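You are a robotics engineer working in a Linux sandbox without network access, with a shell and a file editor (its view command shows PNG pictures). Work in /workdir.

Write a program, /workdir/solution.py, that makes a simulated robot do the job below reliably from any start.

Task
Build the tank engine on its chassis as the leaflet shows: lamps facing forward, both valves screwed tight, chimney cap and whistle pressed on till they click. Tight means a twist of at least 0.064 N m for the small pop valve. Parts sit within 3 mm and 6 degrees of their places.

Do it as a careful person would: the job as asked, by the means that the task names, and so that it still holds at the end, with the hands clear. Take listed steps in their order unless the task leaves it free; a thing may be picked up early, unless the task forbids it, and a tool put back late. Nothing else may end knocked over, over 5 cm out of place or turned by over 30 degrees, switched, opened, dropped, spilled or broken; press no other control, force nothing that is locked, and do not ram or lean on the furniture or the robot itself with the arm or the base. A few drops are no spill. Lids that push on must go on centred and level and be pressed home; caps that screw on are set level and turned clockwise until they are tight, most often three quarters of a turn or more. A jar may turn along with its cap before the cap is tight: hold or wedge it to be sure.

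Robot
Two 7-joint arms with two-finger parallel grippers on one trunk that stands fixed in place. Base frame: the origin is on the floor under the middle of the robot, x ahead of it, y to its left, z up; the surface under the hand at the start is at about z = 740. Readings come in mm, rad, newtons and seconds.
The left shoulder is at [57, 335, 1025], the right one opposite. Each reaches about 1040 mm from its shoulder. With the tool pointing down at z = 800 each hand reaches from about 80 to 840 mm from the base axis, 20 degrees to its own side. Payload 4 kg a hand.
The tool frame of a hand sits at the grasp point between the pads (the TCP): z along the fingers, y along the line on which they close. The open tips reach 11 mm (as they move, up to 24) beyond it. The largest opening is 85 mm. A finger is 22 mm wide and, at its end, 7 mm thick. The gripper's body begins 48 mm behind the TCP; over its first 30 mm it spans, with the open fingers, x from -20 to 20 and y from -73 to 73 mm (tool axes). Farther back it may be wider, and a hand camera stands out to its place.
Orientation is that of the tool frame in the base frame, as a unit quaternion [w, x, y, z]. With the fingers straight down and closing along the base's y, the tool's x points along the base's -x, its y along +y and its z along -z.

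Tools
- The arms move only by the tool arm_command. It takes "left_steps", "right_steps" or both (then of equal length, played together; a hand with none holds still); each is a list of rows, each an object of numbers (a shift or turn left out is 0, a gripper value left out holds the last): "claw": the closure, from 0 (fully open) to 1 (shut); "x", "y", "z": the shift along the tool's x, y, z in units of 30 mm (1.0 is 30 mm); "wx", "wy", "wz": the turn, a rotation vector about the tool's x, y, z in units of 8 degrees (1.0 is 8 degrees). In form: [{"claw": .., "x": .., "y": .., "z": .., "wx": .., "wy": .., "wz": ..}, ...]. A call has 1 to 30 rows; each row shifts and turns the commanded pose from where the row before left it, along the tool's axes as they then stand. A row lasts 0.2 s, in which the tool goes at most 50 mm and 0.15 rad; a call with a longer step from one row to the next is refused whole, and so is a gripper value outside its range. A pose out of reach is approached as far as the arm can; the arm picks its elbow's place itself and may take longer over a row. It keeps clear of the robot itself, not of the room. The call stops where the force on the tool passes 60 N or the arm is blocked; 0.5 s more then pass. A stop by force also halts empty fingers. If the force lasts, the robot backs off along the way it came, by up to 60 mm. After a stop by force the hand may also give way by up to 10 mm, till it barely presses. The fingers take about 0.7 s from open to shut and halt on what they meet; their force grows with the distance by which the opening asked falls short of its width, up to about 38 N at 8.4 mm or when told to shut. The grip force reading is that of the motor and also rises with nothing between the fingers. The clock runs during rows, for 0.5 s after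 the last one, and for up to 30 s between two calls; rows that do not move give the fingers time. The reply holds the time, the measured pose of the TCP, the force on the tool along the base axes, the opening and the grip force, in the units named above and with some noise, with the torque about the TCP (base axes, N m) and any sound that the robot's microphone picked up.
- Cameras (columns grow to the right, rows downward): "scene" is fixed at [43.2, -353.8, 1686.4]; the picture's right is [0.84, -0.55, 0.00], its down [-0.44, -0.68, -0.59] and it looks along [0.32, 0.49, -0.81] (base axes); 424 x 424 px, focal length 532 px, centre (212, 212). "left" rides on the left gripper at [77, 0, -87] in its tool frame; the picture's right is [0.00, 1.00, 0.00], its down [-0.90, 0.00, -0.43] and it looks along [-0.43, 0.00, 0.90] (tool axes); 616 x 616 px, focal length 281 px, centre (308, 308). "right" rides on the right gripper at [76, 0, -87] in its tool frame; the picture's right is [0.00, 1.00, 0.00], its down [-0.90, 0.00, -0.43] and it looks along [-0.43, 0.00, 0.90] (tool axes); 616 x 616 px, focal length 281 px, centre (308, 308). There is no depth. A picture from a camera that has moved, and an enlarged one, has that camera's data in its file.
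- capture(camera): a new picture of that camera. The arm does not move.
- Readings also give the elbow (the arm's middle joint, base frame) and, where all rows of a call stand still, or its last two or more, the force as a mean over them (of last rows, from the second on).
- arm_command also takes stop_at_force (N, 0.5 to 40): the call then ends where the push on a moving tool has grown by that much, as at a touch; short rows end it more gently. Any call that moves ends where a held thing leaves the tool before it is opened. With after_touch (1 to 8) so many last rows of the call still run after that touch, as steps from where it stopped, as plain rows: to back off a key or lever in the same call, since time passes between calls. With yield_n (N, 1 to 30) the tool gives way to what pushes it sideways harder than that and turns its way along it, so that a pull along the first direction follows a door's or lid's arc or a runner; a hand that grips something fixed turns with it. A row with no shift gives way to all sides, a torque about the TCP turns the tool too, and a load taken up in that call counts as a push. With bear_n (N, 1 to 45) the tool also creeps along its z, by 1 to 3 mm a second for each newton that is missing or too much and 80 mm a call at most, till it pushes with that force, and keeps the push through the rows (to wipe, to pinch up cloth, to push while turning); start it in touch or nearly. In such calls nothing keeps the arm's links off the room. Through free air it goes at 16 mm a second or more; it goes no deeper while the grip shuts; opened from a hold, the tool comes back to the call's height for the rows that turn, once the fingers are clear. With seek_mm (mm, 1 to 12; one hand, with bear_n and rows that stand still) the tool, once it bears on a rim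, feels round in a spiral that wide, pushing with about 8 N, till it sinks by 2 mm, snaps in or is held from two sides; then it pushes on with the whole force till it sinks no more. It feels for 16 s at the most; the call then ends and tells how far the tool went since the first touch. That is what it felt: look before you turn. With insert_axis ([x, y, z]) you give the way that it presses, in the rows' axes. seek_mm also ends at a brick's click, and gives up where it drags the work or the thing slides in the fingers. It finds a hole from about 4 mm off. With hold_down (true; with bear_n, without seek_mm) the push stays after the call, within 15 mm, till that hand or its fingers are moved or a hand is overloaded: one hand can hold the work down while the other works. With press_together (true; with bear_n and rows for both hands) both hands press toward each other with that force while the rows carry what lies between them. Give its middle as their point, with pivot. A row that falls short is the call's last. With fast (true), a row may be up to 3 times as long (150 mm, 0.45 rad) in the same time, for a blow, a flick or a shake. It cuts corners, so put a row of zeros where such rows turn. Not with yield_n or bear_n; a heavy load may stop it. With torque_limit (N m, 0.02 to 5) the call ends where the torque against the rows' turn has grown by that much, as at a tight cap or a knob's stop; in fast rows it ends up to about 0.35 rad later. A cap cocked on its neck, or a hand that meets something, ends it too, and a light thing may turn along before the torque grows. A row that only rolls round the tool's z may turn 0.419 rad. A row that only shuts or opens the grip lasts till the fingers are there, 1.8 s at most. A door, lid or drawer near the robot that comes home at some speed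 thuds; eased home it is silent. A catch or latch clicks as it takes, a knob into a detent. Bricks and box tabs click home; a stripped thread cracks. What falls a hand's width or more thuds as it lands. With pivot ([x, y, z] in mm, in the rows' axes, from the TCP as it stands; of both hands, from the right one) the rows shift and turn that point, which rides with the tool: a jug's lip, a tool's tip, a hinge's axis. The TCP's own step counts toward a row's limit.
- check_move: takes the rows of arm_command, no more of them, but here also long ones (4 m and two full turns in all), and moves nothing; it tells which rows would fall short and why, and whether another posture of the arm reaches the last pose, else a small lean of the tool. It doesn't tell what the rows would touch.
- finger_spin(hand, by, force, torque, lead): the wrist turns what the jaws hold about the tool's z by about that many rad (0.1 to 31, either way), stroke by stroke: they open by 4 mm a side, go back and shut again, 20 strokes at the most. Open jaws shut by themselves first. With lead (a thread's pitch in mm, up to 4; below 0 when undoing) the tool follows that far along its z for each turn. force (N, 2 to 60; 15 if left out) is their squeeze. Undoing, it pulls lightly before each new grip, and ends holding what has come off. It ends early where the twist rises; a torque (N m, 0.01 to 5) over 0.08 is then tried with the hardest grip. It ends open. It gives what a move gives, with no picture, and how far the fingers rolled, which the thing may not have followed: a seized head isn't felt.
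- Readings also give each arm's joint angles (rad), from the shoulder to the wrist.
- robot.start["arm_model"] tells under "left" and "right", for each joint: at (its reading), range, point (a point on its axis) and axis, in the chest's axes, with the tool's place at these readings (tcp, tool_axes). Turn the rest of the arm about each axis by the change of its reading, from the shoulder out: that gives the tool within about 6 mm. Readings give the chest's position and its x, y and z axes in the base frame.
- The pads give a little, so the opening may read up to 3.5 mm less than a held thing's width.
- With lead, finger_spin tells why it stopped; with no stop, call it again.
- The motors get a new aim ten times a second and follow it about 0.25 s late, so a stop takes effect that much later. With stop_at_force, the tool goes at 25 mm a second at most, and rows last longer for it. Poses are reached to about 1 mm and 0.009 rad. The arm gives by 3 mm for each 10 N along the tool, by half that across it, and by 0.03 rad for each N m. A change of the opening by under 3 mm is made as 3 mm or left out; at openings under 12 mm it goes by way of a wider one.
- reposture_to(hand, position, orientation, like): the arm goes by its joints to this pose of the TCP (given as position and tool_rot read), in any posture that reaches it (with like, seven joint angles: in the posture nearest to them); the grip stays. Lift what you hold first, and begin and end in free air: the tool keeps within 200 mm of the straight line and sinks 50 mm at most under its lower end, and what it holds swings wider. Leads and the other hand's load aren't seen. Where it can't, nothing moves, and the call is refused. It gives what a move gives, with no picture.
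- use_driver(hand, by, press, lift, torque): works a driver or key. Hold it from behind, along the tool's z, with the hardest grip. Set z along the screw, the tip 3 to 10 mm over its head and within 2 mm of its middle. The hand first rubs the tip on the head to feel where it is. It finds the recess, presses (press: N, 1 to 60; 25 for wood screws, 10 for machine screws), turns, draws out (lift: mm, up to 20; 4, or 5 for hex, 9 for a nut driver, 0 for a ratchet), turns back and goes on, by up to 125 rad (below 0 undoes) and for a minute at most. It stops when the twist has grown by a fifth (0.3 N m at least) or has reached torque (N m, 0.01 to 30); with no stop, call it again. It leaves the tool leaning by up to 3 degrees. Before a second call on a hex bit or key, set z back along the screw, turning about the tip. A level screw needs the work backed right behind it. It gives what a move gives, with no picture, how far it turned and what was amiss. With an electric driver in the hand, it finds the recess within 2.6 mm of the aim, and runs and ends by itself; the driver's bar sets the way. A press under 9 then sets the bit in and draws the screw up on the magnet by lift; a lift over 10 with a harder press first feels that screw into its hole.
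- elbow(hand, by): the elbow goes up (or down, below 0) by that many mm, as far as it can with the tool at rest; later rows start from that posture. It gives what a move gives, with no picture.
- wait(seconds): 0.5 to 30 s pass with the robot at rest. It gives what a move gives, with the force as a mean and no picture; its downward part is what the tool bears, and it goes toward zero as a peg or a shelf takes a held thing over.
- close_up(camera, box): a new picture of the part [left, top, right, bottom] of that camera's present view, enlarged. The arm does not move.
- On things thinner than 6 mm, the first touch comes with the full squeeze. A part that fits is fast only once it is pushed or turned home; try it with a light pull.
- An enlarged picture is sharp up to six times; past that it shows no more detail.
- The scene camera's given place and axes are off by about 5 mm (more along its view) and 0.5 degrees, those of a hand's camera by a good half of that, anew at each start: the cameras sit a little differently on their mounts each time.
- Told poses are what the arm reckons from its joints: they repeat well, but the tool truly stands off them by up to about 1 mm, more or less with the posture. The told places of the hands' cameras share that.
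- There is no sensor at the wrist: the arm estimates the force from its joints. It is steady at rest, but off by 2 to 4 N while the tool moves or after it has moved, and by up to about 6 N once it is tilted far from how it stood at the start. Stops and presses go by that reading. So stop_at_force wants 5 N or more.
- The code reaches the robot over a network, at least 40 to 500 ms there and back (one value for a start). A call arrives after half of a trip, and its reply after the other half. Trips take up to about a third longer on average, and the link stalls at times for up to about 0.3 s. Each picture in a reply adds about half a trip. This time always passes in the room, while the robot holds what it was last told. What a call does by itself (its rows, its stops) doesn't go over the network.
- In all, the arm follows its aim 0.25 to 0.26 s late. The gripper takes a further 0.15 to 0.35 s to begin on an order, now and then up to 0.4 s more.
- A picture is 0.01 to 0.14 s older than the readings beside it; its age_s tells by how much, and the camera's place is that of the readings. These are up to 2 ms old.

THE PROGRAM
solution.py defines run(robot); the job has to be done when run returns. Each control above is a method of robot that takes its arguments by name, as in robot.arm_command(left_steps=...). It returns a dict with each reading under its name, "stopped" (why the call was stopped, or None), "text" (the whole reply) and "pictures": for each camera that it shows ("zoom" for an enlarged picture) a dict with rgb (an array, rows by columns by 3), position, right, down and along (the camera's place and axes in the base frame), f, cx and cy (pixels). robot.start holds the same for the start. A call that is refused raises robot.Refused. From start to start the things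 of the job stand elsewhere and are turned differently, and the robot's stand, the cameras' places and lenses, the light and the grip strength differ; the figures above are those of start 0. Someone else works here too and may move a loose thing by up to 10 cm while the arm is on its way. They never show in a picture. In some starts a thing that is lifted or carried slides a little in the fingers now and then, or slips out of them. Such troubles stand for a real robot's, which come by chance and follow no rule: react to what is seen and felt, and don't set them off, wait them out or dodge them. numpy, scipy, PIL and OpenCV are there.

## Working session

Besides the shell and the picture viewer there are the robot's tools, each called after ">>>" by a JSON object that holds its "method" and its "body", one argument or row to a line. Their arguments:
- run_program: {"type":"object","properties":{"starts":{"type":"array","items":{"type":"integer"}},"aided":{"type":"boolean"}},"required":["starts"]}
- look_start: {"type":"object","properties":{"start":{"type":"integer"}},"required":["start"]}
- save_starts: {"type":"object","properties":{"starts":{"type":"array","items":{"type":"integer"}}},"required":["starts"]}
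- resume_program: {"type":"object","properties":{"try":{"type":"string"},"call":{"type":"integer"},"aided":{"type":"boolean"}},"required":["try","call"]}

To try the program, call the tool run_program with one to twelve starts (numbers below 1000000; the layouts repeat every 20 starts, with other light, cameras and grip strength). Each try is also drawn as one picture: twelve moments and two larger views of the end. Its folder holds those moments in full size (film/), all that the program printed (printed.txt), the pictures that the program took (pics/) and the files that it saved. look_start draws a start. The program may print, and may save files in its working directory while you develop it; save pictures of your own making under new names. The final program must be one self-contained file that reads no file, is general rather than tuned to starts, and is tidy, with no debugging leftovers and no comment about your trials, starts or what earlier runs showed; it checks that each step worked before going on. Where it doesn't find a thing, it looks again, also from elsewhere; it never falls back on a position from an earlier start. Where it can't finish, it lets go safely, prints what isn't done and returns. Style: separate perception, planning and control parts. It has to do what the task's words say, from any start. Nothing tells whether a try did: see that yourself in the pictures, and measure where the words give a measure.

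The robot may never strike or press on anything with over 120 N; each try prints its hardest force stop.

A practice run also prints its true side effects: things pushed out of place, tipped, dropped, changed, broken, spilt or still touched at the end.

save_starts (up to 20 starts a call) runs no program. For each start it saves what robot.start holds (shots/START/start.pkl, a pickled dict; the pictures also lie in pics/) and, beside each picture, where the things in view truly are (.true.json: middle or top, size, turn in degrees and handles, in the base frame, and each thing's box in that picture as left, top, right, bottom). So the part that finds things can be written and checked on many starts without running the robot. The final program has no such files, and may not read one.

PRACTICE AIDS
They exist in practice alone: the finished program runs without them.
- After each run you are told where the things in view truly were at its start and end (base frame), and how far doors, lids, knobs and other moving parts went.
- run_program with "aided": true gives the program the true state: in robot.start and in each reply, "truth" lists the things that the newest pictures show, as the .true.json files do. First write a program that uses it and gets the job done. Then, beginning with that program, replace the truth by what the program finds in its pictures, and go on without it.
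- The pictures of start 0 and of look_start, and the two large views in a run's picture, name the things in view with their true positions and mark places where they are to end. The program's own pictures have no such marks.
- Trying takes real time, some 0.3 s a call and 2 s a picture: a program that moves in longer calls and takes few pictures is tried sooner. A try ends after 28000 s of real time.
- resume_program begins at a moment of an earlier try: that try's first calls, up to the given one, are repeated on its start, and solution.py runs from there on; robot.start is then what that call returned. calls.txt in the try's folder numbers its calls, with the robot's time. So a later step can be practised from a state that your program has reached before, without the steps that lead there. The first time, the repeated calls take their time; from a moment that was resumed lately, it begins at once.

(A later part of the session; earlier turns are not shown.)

```bash
cd /workdir; cat src/e_control.py; cat dev/trace.py; cat dev/tr.py
```

```text
# ======================================================================================
# Control
# ======================================================================================

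ROW_SHIFT, ROW_TURN, ROWS = 45.0, 0.14, 30      # the longest row used, in mm and rad, and the rows in a call
LADEN_SHIFT = 30.0  # the longest row with a part in the hand
TOUCH, FIRM_TOUCH = 8.0, 14.0       # the forces in N at which guarded moves end
SQUEEZE = 10.0      # the fingers are asked to close this far into a part, which gives their full force


class Setback(Exception):
    """A step did not work out. The job goes on from what a new look round `spot` shows."""

    def __init__(self, message, spot=None):
        super().__init__(message)
        self.spot = spot


class OutOfReach(Setback):
    """The arm cannot take a pose."""


def raised(T, height):
    return shift(z=height) @ T


def paced(start, legs, speed=ROW_SHIFT):
    """Poses one row apart along the legs of a way, slower at both ends of each leg."""
    poses = []
    for leg in legs:
        path = [poses[-1] if poses else start] + list(leg)
        steps = np.array([difference(b, a) for a, b in zip(path, path[1:])])
        lengths = np.maximum(np.linalg.norm(steps[:, :3], axis=1) / speed, np.linalg.norm(steps[:, 3:], axis=1) / ROW_TURN) + 1e-9
        ends = np.cumsum(lengths)
        for count in itertools.count(1):
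            marks = np.arange(count) + 0.5
            shares = np.minimum(1, np.minimum(marks, count - marks) / (1.5 if speed > 5 else 0.5))
            if shares.sum() >= ends[-1]:
                break
        for mark in np.cumsum(shares) / shares.sum() * ends[-1] if ends[-1] > 1e-4 else ():
            i = min(np.searchsorted(ends, mark), len(ends) - 1)
            poses.append(nudged(path[i], steps[i] * (1 - (ends[i] - mark) / lengths[i])))
    return poses


def rows_for(start, poses):
    rows = []
    for before, after in zip([start] + list(poses), poses):
        step = inverse(before) @ after
        values = np.concatenate([step[:3, 3] / 30, np.degrees(rotation_vector(step[:3, :3])) / 8])
        rows.append(dict(zip(('x', 'y', 'z', 'wx', 'wy', 'wz'), values.tolist())))
    return rows


class Link:
    """The calls to the robot, with the newest readings."""

    def __init__(self, robot):
        self.robot, self.readings, self.clicks = robot, dict(robot.start), 0

    def call(self, control, **arguments):
        try:
            reply = getattr(self.robot, control)(**arguments)
        except self.robot.Refused as refusal:
            raise Setback(f'{control} was refused: {refusal}') from None
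        self.readings.update(reply)
        self.clicks += any(word in str(reply.get('heard')) for word in ('click', 'snap'))
        return reply


@dataclass
class Load:
    """A thing in the fingers."""
    thing: Thing
    pose: np.ndarray        # in the tool frame, as last seen
    expected: np.ndarray    # in the tool frame, as it was gripped or as it has slid since
    width: float
    source: np.ndarray      # where it was taken from


class Arm:
    """An arm with its gripper and camera. Rows move a commanded pose that cannot be read; `aim` keeps track of it."""

    def __init__(self, link, side):
        self.link, self.side, self.load = link, side, None
        start = link.robot.start
        model, chest = start['arm_model'][side], pose(np.array(start['chest axes']).T, start['chest position'])
        self.chain, self.camera = Chain(model, chest), View(start['pictures'][side])
        self.parking = self.chain.tools(np.array([[*PARKED[side], 0]]))[0, :3, 3]
        self.roll_sign = np.sign(np.dot(model['axis'][-1], np.array(model['tool_axes'])[:, 2]))
        self.offset, self.mount = np.zeros(3), np.eye(4)      # corrections to the told places of the tool and the camera
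        self.aim, self.lens = self.tool, inverse(self.tool) @ self.camera.told

    def reading(self, name):
        return self.link.readings[f'{self.side}_{name}']

    @property
    def tool(self):
        w, x, y, z = self.reading('tool_rot')
        return pose(Rotation.from_quat([x, y, z, w]).as_matrix(), self.reading('position') + self.offset)

    @property
    def gap(self):
        return float(np.clip(self.reading('finger_gap'), 0, FULL_GAP))

    @property
    def roll(self):
        return self.roll_sign * math.degrees(self.reading('joint angles')[-1])

    @property
    def parked(self):
        return np.linalg.norm(self.tool[:3, 3] - self.parking) < 20

    @property
    def twisted(self):
        """Whether the joints have crept toward their stops, the arm leans back or the wrist has flipped over."""
        swivel, lift, upper_arm, _, forearm, wrist, _ = self.reading('joint angles')
        return max(abs(swivel), abs(upper_arm), abs(forearm)) > 2 or lift < -0.35 or wrist < 0

    def outline(self, gap=None):
        """Points on the hand and on what it holds, in the tool frame."""
        points = [hand_points(self.gap)] + ([] if gap is None else [hand_points(gap)])
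        if self.load:
            points.append(apply(self.load.pose, self.load.thing.kind.mesh.surface(6.0)[0]))
        return np.concatenate(points)

    def send(self, poses, gap=None, **options):
        """Plays the poses row by row and tells why it stopped, if it did."""
        for first in range(0, len(poses), ROWS):
            chunk = poses[first:first + ROWS]
            rows = rows_for(self.aim, chunk)
            if gap is not None:
                rows[0]['claw'] = float(np.clip(1 - gap / FULL_GAP, 0, 1))
            stopped = self.link.call('arm_command', **{f'{self.side}_steps': rows}, **options)['stopped']
            self.aim = self.tool if stopped or 'bear_n' in options else chunk[-1]
            if self.load and ('left the tool' in (stopped or '') or self.gap < max(self.load.width - SQUEEZE, 0) + 1.5):
                thing = self.load.thing
                thing.pose, thing.lost, thing.fallen, self.load = self.tool @ self.load.pose, True, True, None
                raise Setback(f'the {thing.kind.name} slipped out of the fingers', thing.middle)
            if stopped:
                return stopped
        return None

    def move(self, *legs, gap=None):
        """Goes through free air."""
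        poses = paced(self.aim, legs, LADEN_SHIFT if self.load else ROW_SHIFT)
        if not poses and gap is None:
            return
        poses = poses or [self.aim]
        length = np.linalg.norm(poses[-1][:3, 3] - self.aim[:3, 3])
        stopped = self.send(poses, gap)
        error = difference(self.tool, self.aim)
        astray = np.linalg.norm(error[:3]) > 3 or np.linalg.norm(error[3:]) > 0.04
        self.aim = nudged(self.aim, error * (1 if astray else 0.5 * (length > 15)))
        if stopped:
            raise Setback(f'the {self.side} arm did not arrive: {stopped}', self.tool[:3, 3])
        if np.linalg.norm(error[:3]) > 8 or np.linalg.norm(error[3:]) > 0.1:
            raise OutOfReach(f'the {self.side} arm fell short')

    def lower(self, depth, speed=2.0, slack=0.0, trim=np.zeros(6)):
        """Goes slowly down by so much, first making a small step aside, and tells whether it met something.

        Friction in the joints can pass for a touch. So one before the last `slack` mm has to repeat at a higher force.
        """
        way, before = [nudged(raised(self.aim, -drop), trim) for drop in (min(depth / 2, 2), depth)], np.inf
        for force in (TOUCH, FIRM_TOUCH, FIRM_TOUCH, FIRM_TOUCH):
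            if not self.send(paced(self.aim, [way if force == TOUCH else way[1:]], speed), stop_at_force=force):
                return False
            height = self.tool[2, 3]
            if before - height < 1.2 or height - way[1][2, 3] < slack:
                break
            before = height
        return True

    def sink(self, goal, onward=0.0, slack=0.0):
        """Goes down to a pose in stages and tells whether it met something on the way, or so many mm further on.

        Each stage makes up for how far the friction in the joints has left the one before aside.
        """
        height, trim = self.aim[2, 3] - goal[2, 3], np.zeros(6)
        self.move([raised(goal, height)])
        for level in [level for level in (14, 6) if level < height - 3] + [0]:
            if self.lower(height - level, 4, trim=trim):
                return True
            height, trim = level, difference(raised(goal, level), self.tool) * 0.8
        return onward > 0 and self.lower(onward, slack=slack, trim=trim)

    def bear(self, force):
        """Presses straight down with a force and rises again. Gives the height to which the tool got."""
        self.send([self.aim] * 10, bear_n=force, insert_axis=(-Z @ self.aim[:3, :3]).tolist())
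        height = self.tool[2, 3]
        self.send(paced(self.aim, [[raised(self.aim, 60)]], 8))
        self.aim = self.tool
        return height

    def spin(self, angle, torque, lead):
        """Screws in what is between the fingers, by up to so many rad, and tells whether the twist rose."""
        stopped = self.link.call('finger_spin', hand=self.side, by=angle, torque=torque, lead=lead)['stopped']
        self.aim = self.tool
        return bool(stopped)

    def set_gap(self, gap):
        self.send([self.aim], gap)

    def take_posture(self, angles):
        """Goes by the joints to these angles, and tells whether there was a way."""
        tool = self.chain.tools(angles[None])[0]
        x, y, z, w = Rotation.from_matrix(tool[:3, :3]).as_quat().tolist()
        try:
            self.link.call('reposture_to', hand=self.side, position=tool[:3, 3].tolist(), orientation=[w, x, y, z], like=angles.tolist())
        except Setback:
            return False
        self.aim = self.tool
        return True

    def reaches(self, poses):
        """Whether the arm can go through these poses, each of which may be far from the one before."""
        return not self.link.call('check_move', **{f'{self.side}_steps': rows_for(self.aim, poses)}).get(
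            f'{self.side} hand would fall short')

    def look(self, points=None, margin=12.0):
        """A picture of the hand's camera, enlarged round the points with a margin in mm."""
        camera, size = self.camera, int(self.camera.size[0])
        camera.told = self.tool @ self.lens
        camera.set_mount(self.mount)
        if points is None:
            picture = self.link.call('capture', camera=self.side)['pictures'][self.side]
        else:
            pixels, depths = camera.project(points)
            low, high = np.clip(pixels.min(0), 0, size), np.clip(pixels.max(0), 0, size)
            side = int(np.clip((high - low).max() + 2 * margin * camera.f / np.median(depths), size / 6 + 1, size))
            left, top = np.clip((low + high - side) / 2, 0, size - side).astype(int).tolist()
            picture = self.link.call('close_up', camera=self.side, box=[left, top, left + side, top + side])['pictures']['zoom']
        picture = dict(picture, position=picture['position'] + self.offset)
        return View(picture, self.mount, [(finger_mesh(round(self.gap)), self.tool)], camera.tints)


class Rig:
    """Both arms among the things of a scene. One works at a time while the other is parked."""

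    def __init__(self, robot, scene):
        self.scene, self.link, self.random = scene, Link(robot), np.random.default_rng(0)
        self.arms = {side: Arm(self.link, side) for side in SHOULDERS}

    def heights(self, arm, margin):
        return self.scene.heights(arm.load and arm.load.thing, margin=margin)

    def above(self, arm, tool, least=0.0, gap=None):
        """A pose over this one at which the hand is clear of everything, at least so much higher."""
        return raised(tool, max(self.heights(arm, 2).lift_for(arm.outline(gap), tool[None], 6)[0], least))

    def easiest(self, tools):
        """The arms with these poses, the pairs that are easiest to take up first."""
        options = []
        for arm in self.arms.values():
            costs = strain(arm.side, tools) + 20 * arm.parked + 0.04 * abs(arm_shape(arm.side, tools)[2] - arm.roll)
            options += [(cost, arm, tool) for cost, tool in zip(costs, tools) if np.isfinite(cost)]
        return [(arm, tool) for _, arm, tool in sorted(options, key=lambda option: option[0])]

    def take_up(self, tools, gap):
        """Brings an empty hand to one of these poses. Gives its arm, or None if neither gets there."""
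        for arm, tool in self.easiest(np.array(tools))[:5]:
            with contextlib.suppress(OutOfReach):
                self.claim(arm)
                self.travel(arm, tool, gap)
                return arm
        return None

    def withdraw(self, arm):
        arm.move([self.above(arm, arm.aim, 45)])

    def claim(self, arm):
        """Parks the other arm, and gives this one an easy posture if it has lost that."""
        for other in self.arms.values():
            if other is not arm:
                self.park(other)
        if arm.twisted:
            self.unwind(arm)

    def park(self, arm):
        if not arm.parked and not arm.twisted:
            poses = np.array([tool_pose(arm.parking, yaw) for yaw in range(0, 360, 15)])
            with contextlib.suppress(OutOfReach):
                self.travel(arm, poses[np.argmin(abs(arm_shape(arm.side, poses)[2] - np.clip(arm.roll, -120, 120)))])
        if not arm.parked:
            self.unwind(arm)

    def unwind(self, arm):
        """Parks an arm joint by joint, which works from any posture and ends in an easy one."""
        heights = self.scene.wary_heights(arm.load and arm.load.thing)
        rise = heights.lift_for(arm.outline(), arm.aim[None], 70)[0]
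        for share in (1, 0.6, 0.3) if rise else ():
            if arm.reaches([raised(arm.aim, share * rise)]):
                arm.move([raised(arm.aim, share * rise)])
                break
        for _ in range(10):
            start = np.array(arm.reading('joint angles'))
            end = np.append(PARKED[arm.side], np.clip(start[6], -2, 2))
            way = way_by_joints(arm.chain, start, end, heights, arm.outline(), self.random)
            if all(arm.take_posture(angles) for angles in way) or arm.take_posture(end):
                return
            start = np.array(arm.reading('joint angles'))
            arm.take_posture(start + 0.2 * self.random.random(7) * np.clip(end - start, -1, 1))
        raise Setback(f'the {arm.side} arm is stuck in its posture')

    def carry(self, arm, goal):
        """Takes what the hand holds to the goal, by way of an easy posture if the present one does not lead there."""
        try:
            self.travel(arm, goal)
        except OutOfReach:
            self.unwind(arm)
            self.travel(arm, goal)

    def travel(self, arm, goal, gap=None):
        """Takes the tool over everything to the goal, and slowly where it has to go down among the things.

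        The fingers change their opening once they are clear.
        """
        heights = self.scene.wary_heights(arm.load and arm.load.thing)
        if np.linalg.norm(difference(goal, arm.aim)[:2]) < 15 and close(goal, arm.aim, 80, 12) and gap is None:
            top = max(goal[2, 3], arm.aim[2, 3])
            arm.move([raised(arm.aim, top - arm.aim[2, 3])], [raised(goal, top - goal[2, 3])], [goal])
            return
        try:
            for up, across, down in route(arm.side, arm.aim, goal, arm.roll, heights, arm.outline(gap)):
                if arm.reaches(up + across[1::2] + down):
                    break
            else:
                raise OutOfReach(f'the {arm.side} arm cannot get there')
            unsafe = max(across[-1][2, 3] - goal[2, 3] - 12, 0)
            if gap is None or abs(gap - arm.gap) < 0.5:
                arm.move(up, across, [raised(goal, unsafe)])
            else:
                arm.move(up)
                arm.move(across, [raised(goal, unsafe)], gap=gap)
        except OutOfReach:
            self.scene.refused.append((arm.side, goal))
            raise
        if unsafe and arm.lower(unsafe, 5):
            raise Setback(f'the {arm.side} hand met something on its way down', goal[:3, 3])

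    def rehearse(self, arm, *tools):
        """Makes sure, without moving, that the arm can go down to each of these poses in turn."""
        path, at, roll, heights = [], arm.aim, arm.roll, self.scene.wary_heights()
        for tool in tools:
            up, across, down = route(arm.side, at, tool, roll, heights, arm.outline())[0]
            path += up + across[3::4] + down
            at, roll = tool, arm_shape(arm.side, tool)[2]
            if not arm.reaches(path):
                self.scene.refused.append((arm.side, tool))
                raise OutOfReach(f'the {arm.side} arm cannot take the planned grip')
import pickle, time, traceback, sys, io
np.set_printoptions(precision=1,suppress=True,linewidth=200)
KINDS={k.name:k for k in LOOSE_KINDS+(CHASSIS,BOARD,CARD)}
MESHNAME={id(k.mesh):n for n,k in KINDS.items()}
LOG=[]; CALLS=[0]; PICS=[0]; TXT=open('trace.txt','w'); VIEWS={}; FINDS=[]
_print=print
def log(*a): _print(*a,file=TXT,flush=True)
def print(*a,**k):
    log('**',*a); t=' '.join(map(str,a))
    if t.startswith(('Not done','The engine','Traceback')): _print('#%d'%CALLS[0],t[:60] if t[0]=='N' else t[-600:])
    elif not t.startswith((' ','find')) and SAID[t]<1 and len(SAID)<9: _print('#%d'%CALLS[0],t[:110])
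    if not t.startswith((' ','find')): SAID[t]+=1
SAID=Counter()
class Enough(BaseException): pass
def v1(v,n=1): return '['+' '.join('%.*f'%(n,x) for x in v)+']'
_call=Link.call
def call(self,control,**a):
    try: r=_call(self,control,**a); CALLS[0]+=1
    except Setback as e: log('   refused',str(e)[:300],{k:v for k,v in a.items() if not k.endswith('steps')}); raise
    if control in('arm_command','finger_spin','reposture_to','wait'):
        side='right' if 'right_steps' in a or a.get('hand')=='right' else 'left'
        rows=a.get(side+'_steps',[])
        log('   #%d %s %s n%d'%(CALLS[0],control[:4],side[0],len(rows)),' '.join('%s=%s'%(k[:4],v1(v) if k=='like' else v) for k,v in a.items() if not k.endswith('_steps') and k not in('insert_axis','hand','position','orientation')),'t%.0f'%r['time_s'],v1(r[side+'_position']),'F',v1(r[side+'_wrist_force'],0),'q'+v1(r[side+'_joint angles'])*(len(rows)>5 and len(a)==1 or not rows),'g',r[side+'_finger_gap'],r[side+'_grasp_force'],(r['stopped'] or '').replace('the force on the tool changed by as much as was asked','TOUCH').replace('stopped in ','').replace(' (%s hand)'%side,'').split('; the c')[0][:160],{k:str(v)[:200] for k,v in r.items() if not k.startswith(('left_','right_','chest','left joints','right joints','stopped')) and k not in('text','time_s','stopped','pictures','truth')} or '')
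    if control=='check_move' and any('fall short' in k for k in r): log('   #%d check'%CALLS[0],[str(v)[:260] for k,v in r.items() if 'fall short' in k])
    return r
Link.call=call
_look=Arm.look
def look(self,*a,**k):
    v=_look(self,*a,**k); v.call=PICS[0]; PICS[0]+=1; v.tool=self.tool; v.gap=self.gap; v.side=self.side
    VIEWS[v.call]=dict(tool=v.tool,gap=v.gap,mount=v.mount,side=v.side,offset=self.offset,by=traceback.extract_stack()[-2].name); return v
Arm.look=look
_fit=fit
def fit(mesh,start,views,known,others=(),reaches=(4,2,1),mount=None):
    r=_fit(mesh,start,views,known,others,reaches,mount); by=traceback.extract_stack()[-2].name
    if by!='sighted':
        name=MESHNAME.get(id(mesh),'?'); d=difference(r.pose,start)
        LOG.append(dict(name=name,start=start,known=known,others=[(MESHNAME.get(id(m),'?'),T) for m,T in others],reaches=reaches,pose=r.pose,support=r.support,shown=r.shown,views=[v.call for v in views],by=by))
        if by not in('doubt','seen_place') or r.support<.35 or traceback.extract_stack()[-3].name=='line_up': log('  fit[%d] %s %s'%(len(LOG)-1,by,name),[v.call for v in views],'at',v1(r.pose[:3,3]),'d',v1(d[:3]),v1(np.degrees(d[3:])),'sup %.2f n%d'%(r.support,r.shown),'' if mount is None else ('mount',v1(difference(views[0].mount,np.eye(4))*[1,1,1,57.3,57.3,57.3],2)))
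    return r
_reading=best_reading
def best_reading(s,evidence,*a,**k):
    r=_reading(s,evidence,*a,**k); T=r.thing.pose
    log('  read',r.thing.kind.name,v1(T[:3,3]),'yaw %.0f tilt %.0f'%(yaw_of(T),angle_between(T[:3,2],Z)),'s%.2f g%.2f m%.2f'%r[1:],'' if r is s else 'FLIP from m%.2f'%s.merit); return r
_sighted=sighted
def sighted(kind,T,evidence,scene,rough=True):
    r=_sighted(kind,T,evidence,scene,rough)
    if not rough: log('  fine',kind.name,'s%.2f g%.2f m%.2f'%r[1:])
    return r
_presence=presence
def presence(kind,found,evidence):
    r=_presence(kind,found,evidence); by=traceback.extract_stack()[-2].name
    if by!='doubt' or r<.75: log('  pres',by,kind.name,'%.2f'%r)
    return r
_find=find_things
def find_things(scene,views,wanted,zone,tumbled=False,bar=.78):
    k=dict(bar=bar)
    t0=time.process_time(); before=dump_scene(scene); old=list(scene.known()); r=_find(scene,views,wanted,zone,tumbled,**k)
    FINDS.append(dict(scene=before,views=[v.call for v in views],wanted=[w.name for w in wanted],zone=zone,tumbled=tumbled,k=k,after=dump_scene(scene),mounts=[v.mount for v in views]))
    left=[w.name for w in wanted]; [left.remove(t.kind.name) for t in scene.known() if t not in old]
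    (print if left else log)('find[%d]'%(len(FINDS)-1),'views',[v.call for v in views[:1]+views[-1:]],'of %d'%len(wanted),'NOT',left,'leads',[(l.thing.kind.name,v1(l.thing.middle,0),round(l.merit,2)) for l in r[:3]],'%.0fs'%(time.process_time()-t0)); return r
_next=next_move
def next_move(s,seat):
    t0=time.process_time(); mv=_next(s,seat)
    if mv:
        d=lambda T:'yaw %.0f lean %.0f'%(yaw_of(swing(T[:3,2],-Z)@T@DOWN),angle_between(T[:3,2],-Z)); g=inverse(mv.thing.pose)@mv.take.tool
        log('  plan %s %s cost %.0f w %.1f take[%.0f p%.1f %s] leave[%.0f p%.1f %s] tip %s to %s %.1fs'%(mv.thing.kind.name,mv.side,mv.cost,mv.width,mv.take.cost,mv.take.play,d(mv.take.tool),mv.leave.cost,mv.leave.play,d(mv.leave.tool),v1(apply(g,[0,0,finger_tip(mv.width)])),v1(mv.target.centre,0),time.process_time()-t0))
    return mv
STATES=[]
def dump_scene(s): return dict(things=[(t.kind.name,t.pose,t.seat and t.seat.name,t.fast,t.lost,t.stopovers,t.presses,t.fallen) for t in s.things],board=s.board and s.board.pose,refused=list(s.refused))
def load_scene(d,s=None):
    s=s or Scene(); seats={x.name:x for x in LEAFLET}
    s.things=[Thing(KINDS[n],T,seats.get(x),*(r[:3]+[0]+r[3:] if len(r)==4 else r)) for n,T,x,*r in d['things']]; s.board=None if d['board'] is None else Thing(BOARD,d['board'])
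    s.chassis=next((t for t in s.things if t.kind is CHASSIS),None); s.refused=list(d['refused']); return s
def dump_state(b,name):
    return dict(name=name,scene=dump_scene(b.scene),unsure=list(b.scout.unsure),arms={s:(a.aim,a.mount,a.lens,a.roll_sign,a.camera.f,list(a.camera.tints),a.load and (b.scene.things.index(a.load.thing),a.load.pose,a.load.expected,a.load.width,a.load.source),a.offset,None) for s,a in b.rig.arms.items()},
      calls=CALLS[0],pics=PICS[0],readings={k:v for k,v in b.rig.link.readings.items() if k not in('pictures','truth')})
def load_state(robot,st):
    class R: start=dict(robot.start if 'arm_model' in robot.start else {},**st['readings']) | dict(pictures={s:dict(rgb=np.zeros((616,616,3),'u1'),f=st['arms'][s][4],cx=308,cy=308,right=X,down=Y,along=Z,position=X) for s in SHOULDERS})
    b=Builder(R); b.rig.link.robot=robot; load_scene(st['scene'],b.scene); b.scout.unsure=list(st['unsure']); b.surveyed=True
    for s,a in b.rig.arms.items():
        a.aim,a.mount,a.lens,a.roll_sign,_,a.camera.tints,l,a.offset,_=st['arms'][s]; a.load=l and Load(b.scene.things[l[0]],*l[1:])
    CALLS[0]=st['calls']; return b
def mark(b,name):
    STATES.append(dump_state(b,name)); log('== [%d] %s  call %d'%(len(STATES)-1,name,CALLS[0])); save()
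def save(): pickle.dump(dict(log=LOG,states=STATES,views=VIEWS,finds=FINDS),open('trace.pkl','wb'))
_advance=Builder.advance
def advance(self,seat):
    mark(self,seat.name)
    if self.rig.link.readings['time_s']>1900 or sum(s['name']==seat.name for s in STATES)>8: print('Not done: dev limit at',seat.name); raise Enough
    return _advance(self,seat)
Builder.advance=advance
_recheck=Scout.recheck
_run=run
def guarded(f,*a):
    try: f(*a)
    except Enough: pass
    except Exception: print(traceback.format_exc()[-1500:])
    save(); log('cpu %.0f'%time.process_time())
def run(robot): guarded(_run,robot)
exec(open('/workdir/dev/lib.py').read())
KINDS={k.name:k for k in LOOSE_KINDS+(CHASSIS,BOARD,CARD)}
def load_scene(d,s=None):
    s=s or Scene(); seats={x.name:x for x in LEAFLET}
    s.things=[Thing(KINDS[n],T,seats.get(x),*(r[:3]+[0]+r[3:] if len(r)==4 else r)) for n,T,x,*r in d['things']]; s.board=None if d['board'] is None else Thing(BOARD,d['board'])
    s.chassis=next((t for t in s.things if t.kind is CHASSIS),None); s.refused=list(d['refused']); return s
class Run:
    def __init__(s,name):
        s.dir=name if os.path.isdir(name) else sorted(glob.glob('/workdir/runs/%s*'%name))[0]; s.__dict__.update(pickle.load(open(s.dir+'/trace.pkl','rb')))
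        s.files=sorted(glob.glob(s.dir+'/pics/*.png'),key=lambda f:int(os.path.basename(f).split('_')[0])); s.files=s.files[len(s.files)-len(s.views):]; s.tints={'left':[],'right':[]}
        for st in s.states[-1:]: s.tints={k:list(a[5]) for k,a in st['arms'].items()}
    def view(s,i,mount=None):
        d=s.views[i]; p=load(s.files[i]); p['position']=p['position']+d.get('offset',0); v=View(p,d['mount'] if mount is None else mount,[(finger_mesh(round(d['gap'])),d['tool'])],s.tints[d['side']]); v.side=d['side']; v.tool=d['tool']; v.call=i; return v
    def find(s,k):
        f=s.finds[k]; return load_scene(f['scene']),[s.view(i,m) for i,m in zip(f['views'],f['mounts'])],[KINDS[n] for n in f['wanted']],f['zone'],f['tumbled']
    def show(s,k,size=400,crop=1.5,j=0,**kw):
        l=s.log[k]; return draw(s.view(l['views'][j]),[(KINDS[l['name']].mesh,l['pose'])],crop=crop,size=size,others=[(KINDS[n].mesh,T) for n,T in l['others']],**kw)
    def scene(s,k=-1): return load_scene(s.states[k]['scene'])
def desc(mv):
    d=lambda T:'yaw %.0f lean %.0f slant %.0f'%(yaw_of(swing(T[:3,2],-Z)@T@DOWN),angle_between(T[:3,2],-Z),angle_between(T[:3,:3]@(CAMERA_SPOT-20*Z),Z)); g=inverse(mv.thing.pose)@mv.take.tool
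    return '%s %s cost %.0f w %.1f take[%.0f %s] leave[%.0f %s] tip %s to %s'%(mv.thing,mv.side,mv.cost,mv.width,mv.take.cost,d(mv.take.tool),mv.leave.cost,d(mv.leave.tool),apply(g,[0,0,finger_tip(mv.width)]).round(1),mv.target.centre.round())
```

```bash
cd /workdir; cat src/c2_search.py
```

```text
# The range of each material in brightness, red over green and green over blue: logarithms, against the board's wood.
# Further lines for a material cover its highlights and its sides, which mirror the wood.
NEUTRAL = (-0.19, -0.05), (-0.36, -0.17)
PALETTE = [
    (WOOD, (-0.85, 0.25), (-0.05, 0.06), (-0.10, 0.10)),
    (TABLE, (-0.30, 0.25), *NEUTRAL),
    (GREEN, (-2.2, 0.3), (-1.5, -0.2), (-0.2, 0.6)),
    (GREEN, (-1.3, -0.25), (-0.2, 0.02), (0.18, 0.42)),
    (BLACK, (-3.0, -0.4), (-0.18, 0.0), (-0.36, -0.08)),
    (BLACK, (-3.0, -1.25), (-0.1, 0.06), (-0.2, 0.03)),
    (BRASS, (-1.3, 0.6), (0.0, 0.33), (0.24, 1.3)),
    (BRASS, (-0.2, 0.6), (-0.06, 0.1), (0.24, 1.3)),
    (BRASS, (0.28, 0.9), (-0.14, 0.1), (-0.2, 0.3)),
    (COPPER, (-1.5, 0.3), (0.2, 0.8), (-0.05, 0.5)),
    (WHITE, (-0.15, 0.8), *NEUTRAL),
    (WHITE, (-0.75, 0.0), (-0.08, 0.06), (-0.17, 0.05)),
    (RED, (-2.2, -0.3), (0.5, 1.8), (-0.3, 0.4)),
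    (GREY, (-1.1, -0.2), *NEUTRAL),
    (STEEL, (-0.9, 0.9), (-0.19, 0.0), (-0.36, -0.1)),
    (BEECH, (-1.3, 0.05), (0.09, 0.25), (-0.03, 0.22)),
    (BROWN, (-2.0, -0.55), (0.04, 0.3), (-0.17, 0.1)),
    (PAPER, (0.0, 0.8), (-0.15, -0.02), (-0.3, -0.12)),
    (ROUGH, (-3.0, -0.4), (-0.2, 0.3), (-0.36, 0.1)),
]
SOFTNESS = (0.12, 0.04, 0.07)


def likeness(rgb, wood_at, tints):
    """For each material, how well each pixel fits it, from 0 to 1. Colours count against the wood seen in a mask, or before."""
    red, green, blue = np.log(rgb.astype(np.float32) + 12).transpose(2, 0, 1)
    features = green, red - green, green - blue
    warm = wood_at & (abs(features[1] - 0.13) < 0.09) & (abs(features[2] - 0.29) < 0.16) & (green > 4.4)
    if warm.mean() > 0.1:
        wood = [np.median(f[warm]) for f in features]
        tints.append(wood)
    else:
        wood = np.median(tints, 0) if tints else (5.15, 0.13, 0.29)
    layers = np.zeros((ROUGH + 1,) + green.shape, np.float32)
    for material, *ranges in PALETTE:
        match = 1
        for values, middle, (low, high), soft in zip(features, wood, ranges, SOFTNESS):
            beyond = abs(values - np.float32(middle + (low + high) / 2)) - (high - low) / 2
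            match = match * np.clip(1 - beyond / soft, 0, 1)
        layers[material] = np.maximum(layers[material], match)
    return layers


class Evidence:
    """The colours of a view, at half its size, beside what the things known so far would show there."""

    def __init__(self, view, things):
        self.view, self.size = view, view.size // 2
        self.rays = view.rays(np.moveaxis(np.indices(self.size[::-1])[::-1], 0, -1).reshape(-1, 2) * 2 + 1.0)
        self.depth = (TABLE_TOP - view.eye[2]) / np.minimum(self.rays[:, 2], -1e-3)
        self.shown = np.full(len(self.rays), TABLE)
        self.open = np.ones(len(self.rays), bool)
        for mesh, T in view.blockers:
            self.open &= view.cast(mesh, T, self.rays)[1] < 0
        self.things, self.explained = [], None
        self.add(*things)
        wood_at = (self.shown == WOOD) if (self.shown == WOOD).any() else self.open & (self.shown == TABLE)
        small = cv2.resize(view.rgb, tuple(self.size), interpolation=cv2.INTER_AREA)
        self.layers = likeness(small, wood_at.reshape(self.size[::-1]), view.tints).reshape(ROUGH + 1, -1)

    def add(self, *things):
        self.things += things
        for mesh, T in (thing.body for thing in things):
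            reach, face = self.view.cast(mesh, T, self.rays)
            nearer = reach < self.depth
            self.depth[nearer], self.shown[nearer], self.explained = reach[nearer], mesh.colours[face[nearer]], None

    def locate(self, points):
        """The index of each point's pixel, and whether the point is in sight."""
        pixels, depths = self.view.project(points)
        cells = np.clip(pixels / 2, 0, self.size - 1).astype(np.int32)
        index = cells[..., 1] * self.size[0] + cells[..., 0]
        return index, self.view.within(pixels, 0) & self.open[index] & (depths < self.depth[index] + 4)

    def gains(self, points, materials):
        """How much better its material fits each point's pixel than what is known to be there; and whether it is in sight."""
        if self.explained is None:
            self.explained = np.zeros(len(self.rays), np.float32)
            for material in np.unique(self.shown):
                near = cv2.dilate((self.shown == material).astype(np.uint8).reshape(self.size[::-1]), np.ones((3, 3), np.uint8))
                self.explained = np.maximum(self.explained, self.layers[material] * near.ravel())
        index, seen = self.locate(points)
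        return (self.layers[materials, index] - self.explained[index]) * seen, seen

    def match(self, kind, T):
        """For a part that is known to be there: how many of its points show in their colour, and how many are in sight."""
        shape, middle = template(kind), apply(T, kind.mesh.middle)
        index, seen = self.locate(middle + shape.points @ T[:3, :3].T)
        weights = seen * np.maximum(shape.normals @ (unit(self.view.eye - middle) @ T[:3, :3]), 0)
        return np.array([self.layers[shape.materials, index] @ weights, weights.sum()])


Template = namedtuple('Template', 'points normals materials hull area')
COMPASS = np.array([[math.cos(a), math.sin(a)] for a in np.arange(10) * np.pi / 5])


@lru_cache(maxsize=None)
def template(kind):
    """Points on a part, about its middle, in random order. They favour what is seen from all round, and rare materials."""
    mesh, random, hits = kind.mesh, np.random.default_rng(0), []
    ways = unit(random.normal(size=(60, 3)))
    for way in ways:
        eye = mesh.middle + 20 * mesh.radius * way
        aims = random.uniform(-1, 1, (300, 2)) @ swing(Z, way)[:3, :2].T * mesh.radius + mesh.middle
        reach, face = mesh.cast(eye, aims - eye)
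        hits.append(np.column_stack([eye + (aims - eye)[face >= 0] * reach[face >= 0, None] - mesh.middle, face[face >= 0]]))
    hits = np.concatenate(hits)
    materials = mesh.colours[hits[:, 3].astype(int)]
    odds = np.bincount(materials)[materials] ** -0.4
    chosen = hits[random.choice(len(hits), 600, replace=False, p=odds / odds.sum())]
    points, faces = chosen[:, :3], chosen[:, 3].astype(int)
    hull = mesh.corners[np.unique((mesh.corners @ np.concatenate([ways[:20], -ways[:20]]).T).argmax(0))] - mesh.middle
    return Template(points, mesh.normals[faces], mesh.colours[faces], hull, 16 * mesh.radius ** 2 * len(hits) / (60 * 300))


def halo(kind, turns, middles, item):
    """For parts in many poses: on what share of a line round their outline their main material shows in a view."""
    shape = template(kind)
    hull = middles[:, None] + shape.hull @ turns.transpose(0, 2, 1)
    outermost = (item.view.project(hull)[0] @ COMPASS.T).argmax(1)
    ring = np.take_along_axis(hull, outermost[..., None], 1) + (4 + 0.08 * kind.mesh.radius) * COMPASS @ item.view.axes[:, :2].T
    steps = np.roll(ring, 1, 1) - ring
    lengths = np.linalg.norm(steps @ item.view.axes[:, :2], axis=2)
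    shown = sum(np.maximum(item.gains(ring + t * steps, np.bincount(shape.materials).argmax())[0], 0) for t in (0.25, 0.75)) / 2
    return (shown * lengths).sum(1) / lengths.sum(1)


def colour_scores(kind, turns, middles, evidence, count, strict=1.0):
    """For parts in many poses: the area (mm2) in a view that their colours explain anew, and that as a share of it all.

    The same colours just outside a part's outline count against it, as far as the score is strict.
    """
    points, normals, materials = (values[:count] for values in template(kind)[:3])
    total, weight, views = np.zeros((3, len(turns)))
    for item in evidence:
        pixels, depths = item.view.project(middles)
        near = np.flatnonzero(item.view.within(pixels, -0.5 * kind.mesh.radius * item.view.f / depths[:, None]))
        facing = np.maximum(np.einsum('ni,nij->nj', unit(item.view.eye - middles[near]), turns[near]) @ normals.T, 0)
        gains, seen = item.gains(middles[near, None] + points @ turns[near].transpose(0, 2, 1), materials)
        gains, seen = (gains * facing).sum(1), (seen * facing).sum(1)
        hopeful = near[gains > 0]
        total[near] += gains
        total[hopeful] -= 0.7 * strict * halo(kind, turns[hopeful], middles[hopeful], item) * seen[gains > 0]
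        weight[near] += seen
        views[near] += seen / np.maximum(facing.sum(1), 1e-6)
    return total / np.maximum(views, 1) * template(kind).area / len(points), total / np.maximum(weight, 0.1 * len(points))


@lru_cache(maxsize=None)
def rests(kind):
    """The turns in which a part can lie on a level surface. The one in which it is laid out comes first."""
    sides = [turn(axis, 90) for axis in {0: [Y], 1: [Y, -Y, X, -X], 2: [Y, X]}[kind.folds]]
    ends = [np.eye(4), turn(X, 180)] * kind.standing
    return np.array(sides + ends if kind is WHISTLE else ends + sides)[:, :3, :3]


def apart(kind, turns, middles, other_turn, other_middle):
    """Roughly how far the ends of parts in these poses are from those of another."""
    sideways = [np.linalg.norm(turns[..., 0] - sign * other_turn[:, 0], axis=-1) for sign in (1, -1)]
    spun = {0: 0, 1: sideways[0], 2: np.minimum(*sideways)}[kind.folds]
    swung = np.linalg.norm(turns[..., 2] - other_turn[:, 2], axis=-1)
    return np.linalg.norm(middles - other_middle, axis=-1) + 0.7 * kind.mesh.radius * np.maximum(swung, spun)


def square(spot, half):
    return np.array([spot[0] - half, spot[1] - half, spot[0] + half, spot[1] + half])


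def colour_candidates(kind, evidence, scene, zone, tumbled, effort):
    """The poses in a zone (x0, y0, x1, y1) that the colours speak most for, by rounds of random trials near the best.

    A part that has tumbled may lie in any way and on top of other things.
    """
    random, mesh, shape = np.random.default_rng(effort), kind.mesh, template(kind)
    feet = np.concatenate([shape.points[:30], shape.hull])
    terrain = scene.heights().at if tumbled else scene.ground

    def random_turns(n):
        lying = rests(kind)[random.integers(len(rests(kind)) if tumbled else 1, size=n)]
        level = Rotation.from_rotvec(random.uniform(0, 2 * np.pi, (n, 1)) * Z).as_matrix() @ lying
        return np.where(random.random((n, 1, 1)) < 0.4 * tumbled, Rotation.random(n, random).as_matrix(), level)

    n = effort * int(np.clip((zone[2] - zone[0]) * (zone[3] - zone[1]) / (3 if tumbled else 0.7 * min(mesh.radius, 30)), 3000, 32000))
    turns = random_turns(n)
    middles = np.column_stack([random.uniform(zone[:2], zone[2:], (n, 2)), random.choice([0.0, 2000.0], n)])
    for spread, keep in [(0.5, 40), (0.35, 30), (0.22, 22), (0.13, 16), (0.08, 12), (0.04, 10), (0, 3 + kind.count + 2 * tumbled)]:
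        reach = feet @ turns.transpose(0, 2, 1)
        low, high = ((level(reach + middles[:, None]) - reach[..., 2]).max(1) for level in (scene.ground, terrain))
        middles[:, 2] = np.clip(middles[:, 2], low, np.maximum(low, high))
        scores = colour_scores(kind, turns, middles, evidence, 36 if len(turns) == n else 100 if spread > 0.15 else 220, 1 - 1.7 * spread)[0]
        scores[((middles[:, :2] < zone[:2]) | (middles[:, :2] > zone[2:])).any(1)] = 0
        if not tumbled:
            tilt = np.degrees(np.arccos(np.clip(turns[:, 2] @ rests(kind)[0, 2], -1, 1)))
            scores[tilt > np.where(abs(scene.inset(middles)) < mesh.radius, min(35, 700 / mesh.radius), 0.1)] = 0
        best = []
        while len(best) < keep * (1 + effort) / 2 and scores.max() > 0.01 * shape.area:
            best.append(scores.argmax())
            scores[apart(kind, turns, middles, turns[best[-1]], middles[best[-1]]) < 0.55 * mesh.radius] = 0
            scores[np.linalg.norm(middles - middles[best[-1]], axis=1) < mesh.radius] *= 0.93 if tumbled else 0.75
        if not spread or not best:
            return [pose(turns[i], middles[i] - turns[i] @ mesh.middle) for i in best]
        parents = np.repeat(best, 50)
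        noise = random.normal(size=(len(parents), 6)) * spread * random.random((len(parents), 1))
        noise[:, 3:5] *= random.random((len(parents), 1)) < 0.35
        noise[:, 5] += np.pi / 2 * random.integers(4, size=len(parents)) * (random.random(len(parents)) < 0.15)
        noise[::50] = 0
        middles = middles[parents] + noise[:, :3] * min(mesh.radius, 60)
        turns = Rotation.from_rotvec(noise[:, 3:] * [1.5, 1.5, 1]).as_matrix() @ turns[parents]
        fresh = (random.random(len(parents)) < spread) & (np.arange(len(parents)) % 50 > 0)
        turns[fresh] = random_turns(len(parents))[fresh]


def footing(kind, T):
    """The height of the surface on which a part would rest in this pose."""
    if kind is VALVE:
        return T[2, 3] - VALVE_FLATS / 2
    return T[2, 3] if T[2, 2] > 0.9 else apply(T, kind.mesh.corners)[:, 2].min()


def levelled(kind, T, scene, tolerance=4.0):
    """The pose of a part that lies flat on the board or on the table within so many degrees of T, or None."""
    ups = rests(kind)[:, 2]
    up = ups[np.argmax(ups @ T[2, :3])]
    if kind.folds == 0 and abs(up[2]) < 0.5:
        up = unit(T[2, :3] * [1, 1, 0])
        if kind is VALVE:
            up = apply(turn(Z, 60 * round(math.degrees(math.atan2(up[1], up[0])) / 60)), X)
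    middle = apply(T, kind.mesh.middle)
    result = shift(*middle) @ swing(T[:3, :3] @ up, Z) @ shift(*-middle) @ T
    rise = scene.ground(middle) - footing(kind, result)
    flat = abs(T[2, :3] @ up) > math.cos(math.radians(tolerance)) or kind is VALVE and abs(T[2, 2]) < math.sin(math.radians(tolerance))
    return shift(z=rise) @ result if flat and abs(rise) < 3 + 0.15 * tolerance else None


def with_symmetry(kind, T, known):
    """Adds that a round part's turn about its own axis is of no concern."""
    return known + looseness(T, 1e3, (1e3, 1e3, 0.1), T[:3, :3]) if kind.folds == 0 and kind is not VALVE else known


def lying_loose(kind, T, slack, level):
    """How well a part's pose is known if it may be so many mm off, and if it lies level on the ground or not."""
    rise, tilt = (0.4, 0.3) if level else (0.6 * slack, 2 * slack)
    return with_symmetry(kind, T, looseness(T, (slack, slack, rise), (tilt, tilt, 3 * slack), pivot=apply(T, kind.mesh.middle)))


Sighting = namedtuple('Sighting', 'thing support gain merit')


def sighted(kind, T, evidence, scene, rough=True):
    """A candidate, rough or already within a few mm, fitted to the edges and judged by them and by its colours."""
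    middle, radius = apply(T, kind.mesh.middle), kind.mesh.radius
    near = sorted(evidence, key=lambda item: np.linalg.norm(item.view.project(middle)[0] - item.view.size / 2))[:4]
    views = [item.view for item in near if item.view.within(item.view.project(middle)[0], -radius)]
    others = [thing.body for thing in evidence[0].things if np.linalg.norm(thing.middle - middle) < thing.kind.mesh.radius + radius + 50]
    reaches = (9, 5, 3, 1.8) if rough and radius > 40 else (4, 2.5, 1.5) if rough else (2.5, 1.5)
    flat, found = levelled(kind, T, scene, 16), []
    if flat is not None:
        found.append(fit(kind.mesh, flat, views, lying_loose(kind, flat, reaches[0], True), others, reaches))
    if flat is None or found[0].support < 0.55 and scene.inset(middle) < radius:
        free = fit(kind.mesh, T, views, lying_loose(kind, T, reaches[0], False), others, reaches[:1] + reaches)
        if flat is None or levelled(kind, free.pose, scene) is None:
            found.append(free._replace(support=0.93 * free.support))
    best = max(found, key=lambda result: result.support)
    gain = float(colour_scores(kind, best.pose[None, :3, :3], apply(best.pose, kind.mesh.middle)[None], near, 1000)[1][0])
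    support = best.support * min(1, best.shown / 60)
    return Sighting(Thing(kind, best.pose), support, gain, support + 0.5 * gain)


def presence(kind, found, evidence):
    """How surely a known part shows as it was fitted, by its edges and its colours."""
    matched, seen = sum(item.match(kind, found.pose) for item in evidence)
    return found.support + 0.5 * matched / max(seen, 1)


def look_alikes(kind, T, tumbled):
    """The same part turned about its middle in the ways that leave its outline much as it is."""
    size, middle, result = kind.mesh.high - kind.mesh.low, kind.mesh.middle, []
    for R in Rotation.create_group('O').as_matrix():
        other = T @ shift(*middle) @ pose(R) @ shift(*-middle)
        same = [apart(kind, U[:3, :3], middle, other[:3, :3], middle) < 1 for U in [T] + result]
        stays = abs(other[2, 2] - T[2, 2]) < 0.3 and (kind.folds == 0 or other[2, :3] @ T[2, :3] > 0.9)
        if not any(same) and (abs(abs(R) @ size - size) < 0.3 * size).all() and (tumbled or stays):
            result.append(other)
    return result


def overlap(first, second):
    """Whether two things would take up the same room: a good share of the smaller lies deep under the skin of the larger."""
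    small, large = sorted((first, second), key=lambda thing: thing.kind.mesh.radius)
    mesh = small.kind.mesh
    if np.linalg.norm(small.middle - large.middle) > mesh.radius + large.kind.mesh.radius:
        return False
    inner = apply(inverse(large.pose) @ small.pose, mesh.middle + 0.7 * template(small.kind).points[:60])
    skin, faces = large.kind.mesh.surface(3.0)
    nearest = np.linalg.norm(inner[:, None] - skin, axis=2).argmin(1)
    return (((inner - skin[nearest]) * large.kind.mesh.normals[faces[nearest]]).sum(1) < 0.5).mean() > 0.35


def best_reading(sighting, evidence, scene, tumbled, margin=0.0):
    """A sighting, or one of its look-alikes if that is better by a margin."""
    kind = sighting.thing.kind
    rivals = [sighted(kind, T, evidence, scene) for T in look_alikes(kind, sighting.thing.pose, tumbled)]
    return max([sighting] + rivals, key=lambda rival: rival.merit + margin * (rival is sighting))


def nearby(thing, evidence, scene):
    """Sightings of a thing round the spot where it was. A long one that has been pushed lengthwise still half shows at that spot."""
    zone = square(thing.middle, 25 + thing.kind.mesh.radius)
    found = [sighted(thing.kind, T, evidence, scene) for T in colour_candidates(thing.kind, evidence, scene, zone, False, 1)]
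    return [sighting for sighting in found if not any(overlap(sighting.thing, other) for other in scene.known(scene.board, scene.chassis, thing))]


def find_things(scene, views, wanted, zone, tumbled=False, bar=0.78):
    """Looks for the wanted kinds, the large ones first, and notes in the scene those that it is sure of.

    Gives the leads to the rest: the sightings that fell short, the best first.
    """
    evidence, wanted = [Evidence(view, scene.known()) for view in views], list(wanted)
    leads = []
    for effort in (1, 3) if views else ():
        leads = []
        for kind in sorted(set(wanted), key=lambda kind: (-template(kind).area, kind.name)):
            candidates = [thing.pose for thing in scene.things if thing.kind is kind and thing.lost]
            for anyhow in {False, tumbled}:
                candidates += colour_candidates(kind, evidence, scene, zone, anyhow, effort)
            for sighting in sorted((sighted(kind, T, evidence, scene) for T in candidates), key=lambda sighting: -sighting.merit):
                if kind not in wanted or any(overlap(sighting.thing, other) for other in scene.known(scene.board, scene.chassis)):
                    continue
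                if sighting.merit > bar - 0.25:
                    sighting = best_reading(sighting, evidence, scene, tumbled)
                if sighting.merit > bar:
                    wanted.remove(kind)
                    scene.note(sighting.thing)
                    for item in evidence:
                        item.add(sighting.thing)
                else:
                    leads.append(sighting)
    return sorted((lead for lead in leads if lead.thing.kind in wanted and lead.merit > 0.4), key=lambda lead: -lead.merit)


def fit_sheet(kind, T, views, others):
    return fit(kind.mesh, T, views, looseness(T, (8, 8, 0.2), (0.02, 0.02, 1.5)), others, (18, 11, 7, 4))


def find_sheet(kind, views, others, near, span):
    """The board or the leaflet, within a span of a spot: first where its material ends all round its outline, then by its edges."""
    evidence, face = [Evidence(view, []) for view in views], np.argmax(kind.mesh.normals[:, 2] * kind.mesh.areas)
    material, corners = {BOARD: (WOOD, rectangle(*BOARD.mesh.high)), CARD: (PAPER, kind.mesh.quads[face])}[kind]
    sides = list(zip(corners, np.roll(corners, 1, 0)))
    outline = np.concatenate([np.linspace(a, b, 25) for a, b in sides])
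    outward = np.repeat([unit((a + b) / 2 - corners.mean(0)) for a, b in sides], 25, 0)
    origins = np.stack(np.meshgrid(*[np.arange(-half, half + 1, 11) for half in span], [0]), -1).reshape(-1, 1, 3) + [*near, TABLE_TOP]
    trials = []
    for yaw in np.arange(-20, 21, 2):
        scores = 0
        for item in evidence:
            (inner, inner_seen), (outer, outer_seen) = (item.locate(apply(turn(Z, yaw), outline + margin * outward) + origins)
                                                        for margin in (-8, 11))
            scores += (item.layers[material, inner] * (1 - item.layers[material, outer]) * inner_seen * outer_seen).sum(1)
        trials.append((scores.max(), shift(*origins[scores.argmax(), 0]) @ turn(Z, yaw)))
    T = max(trials, key=lambda trial: trial[0])[1]
    found = fit_sheet(kind, T, views, others)
    return Thing(kind, found.pose) if found.support > 0.3 else None
```

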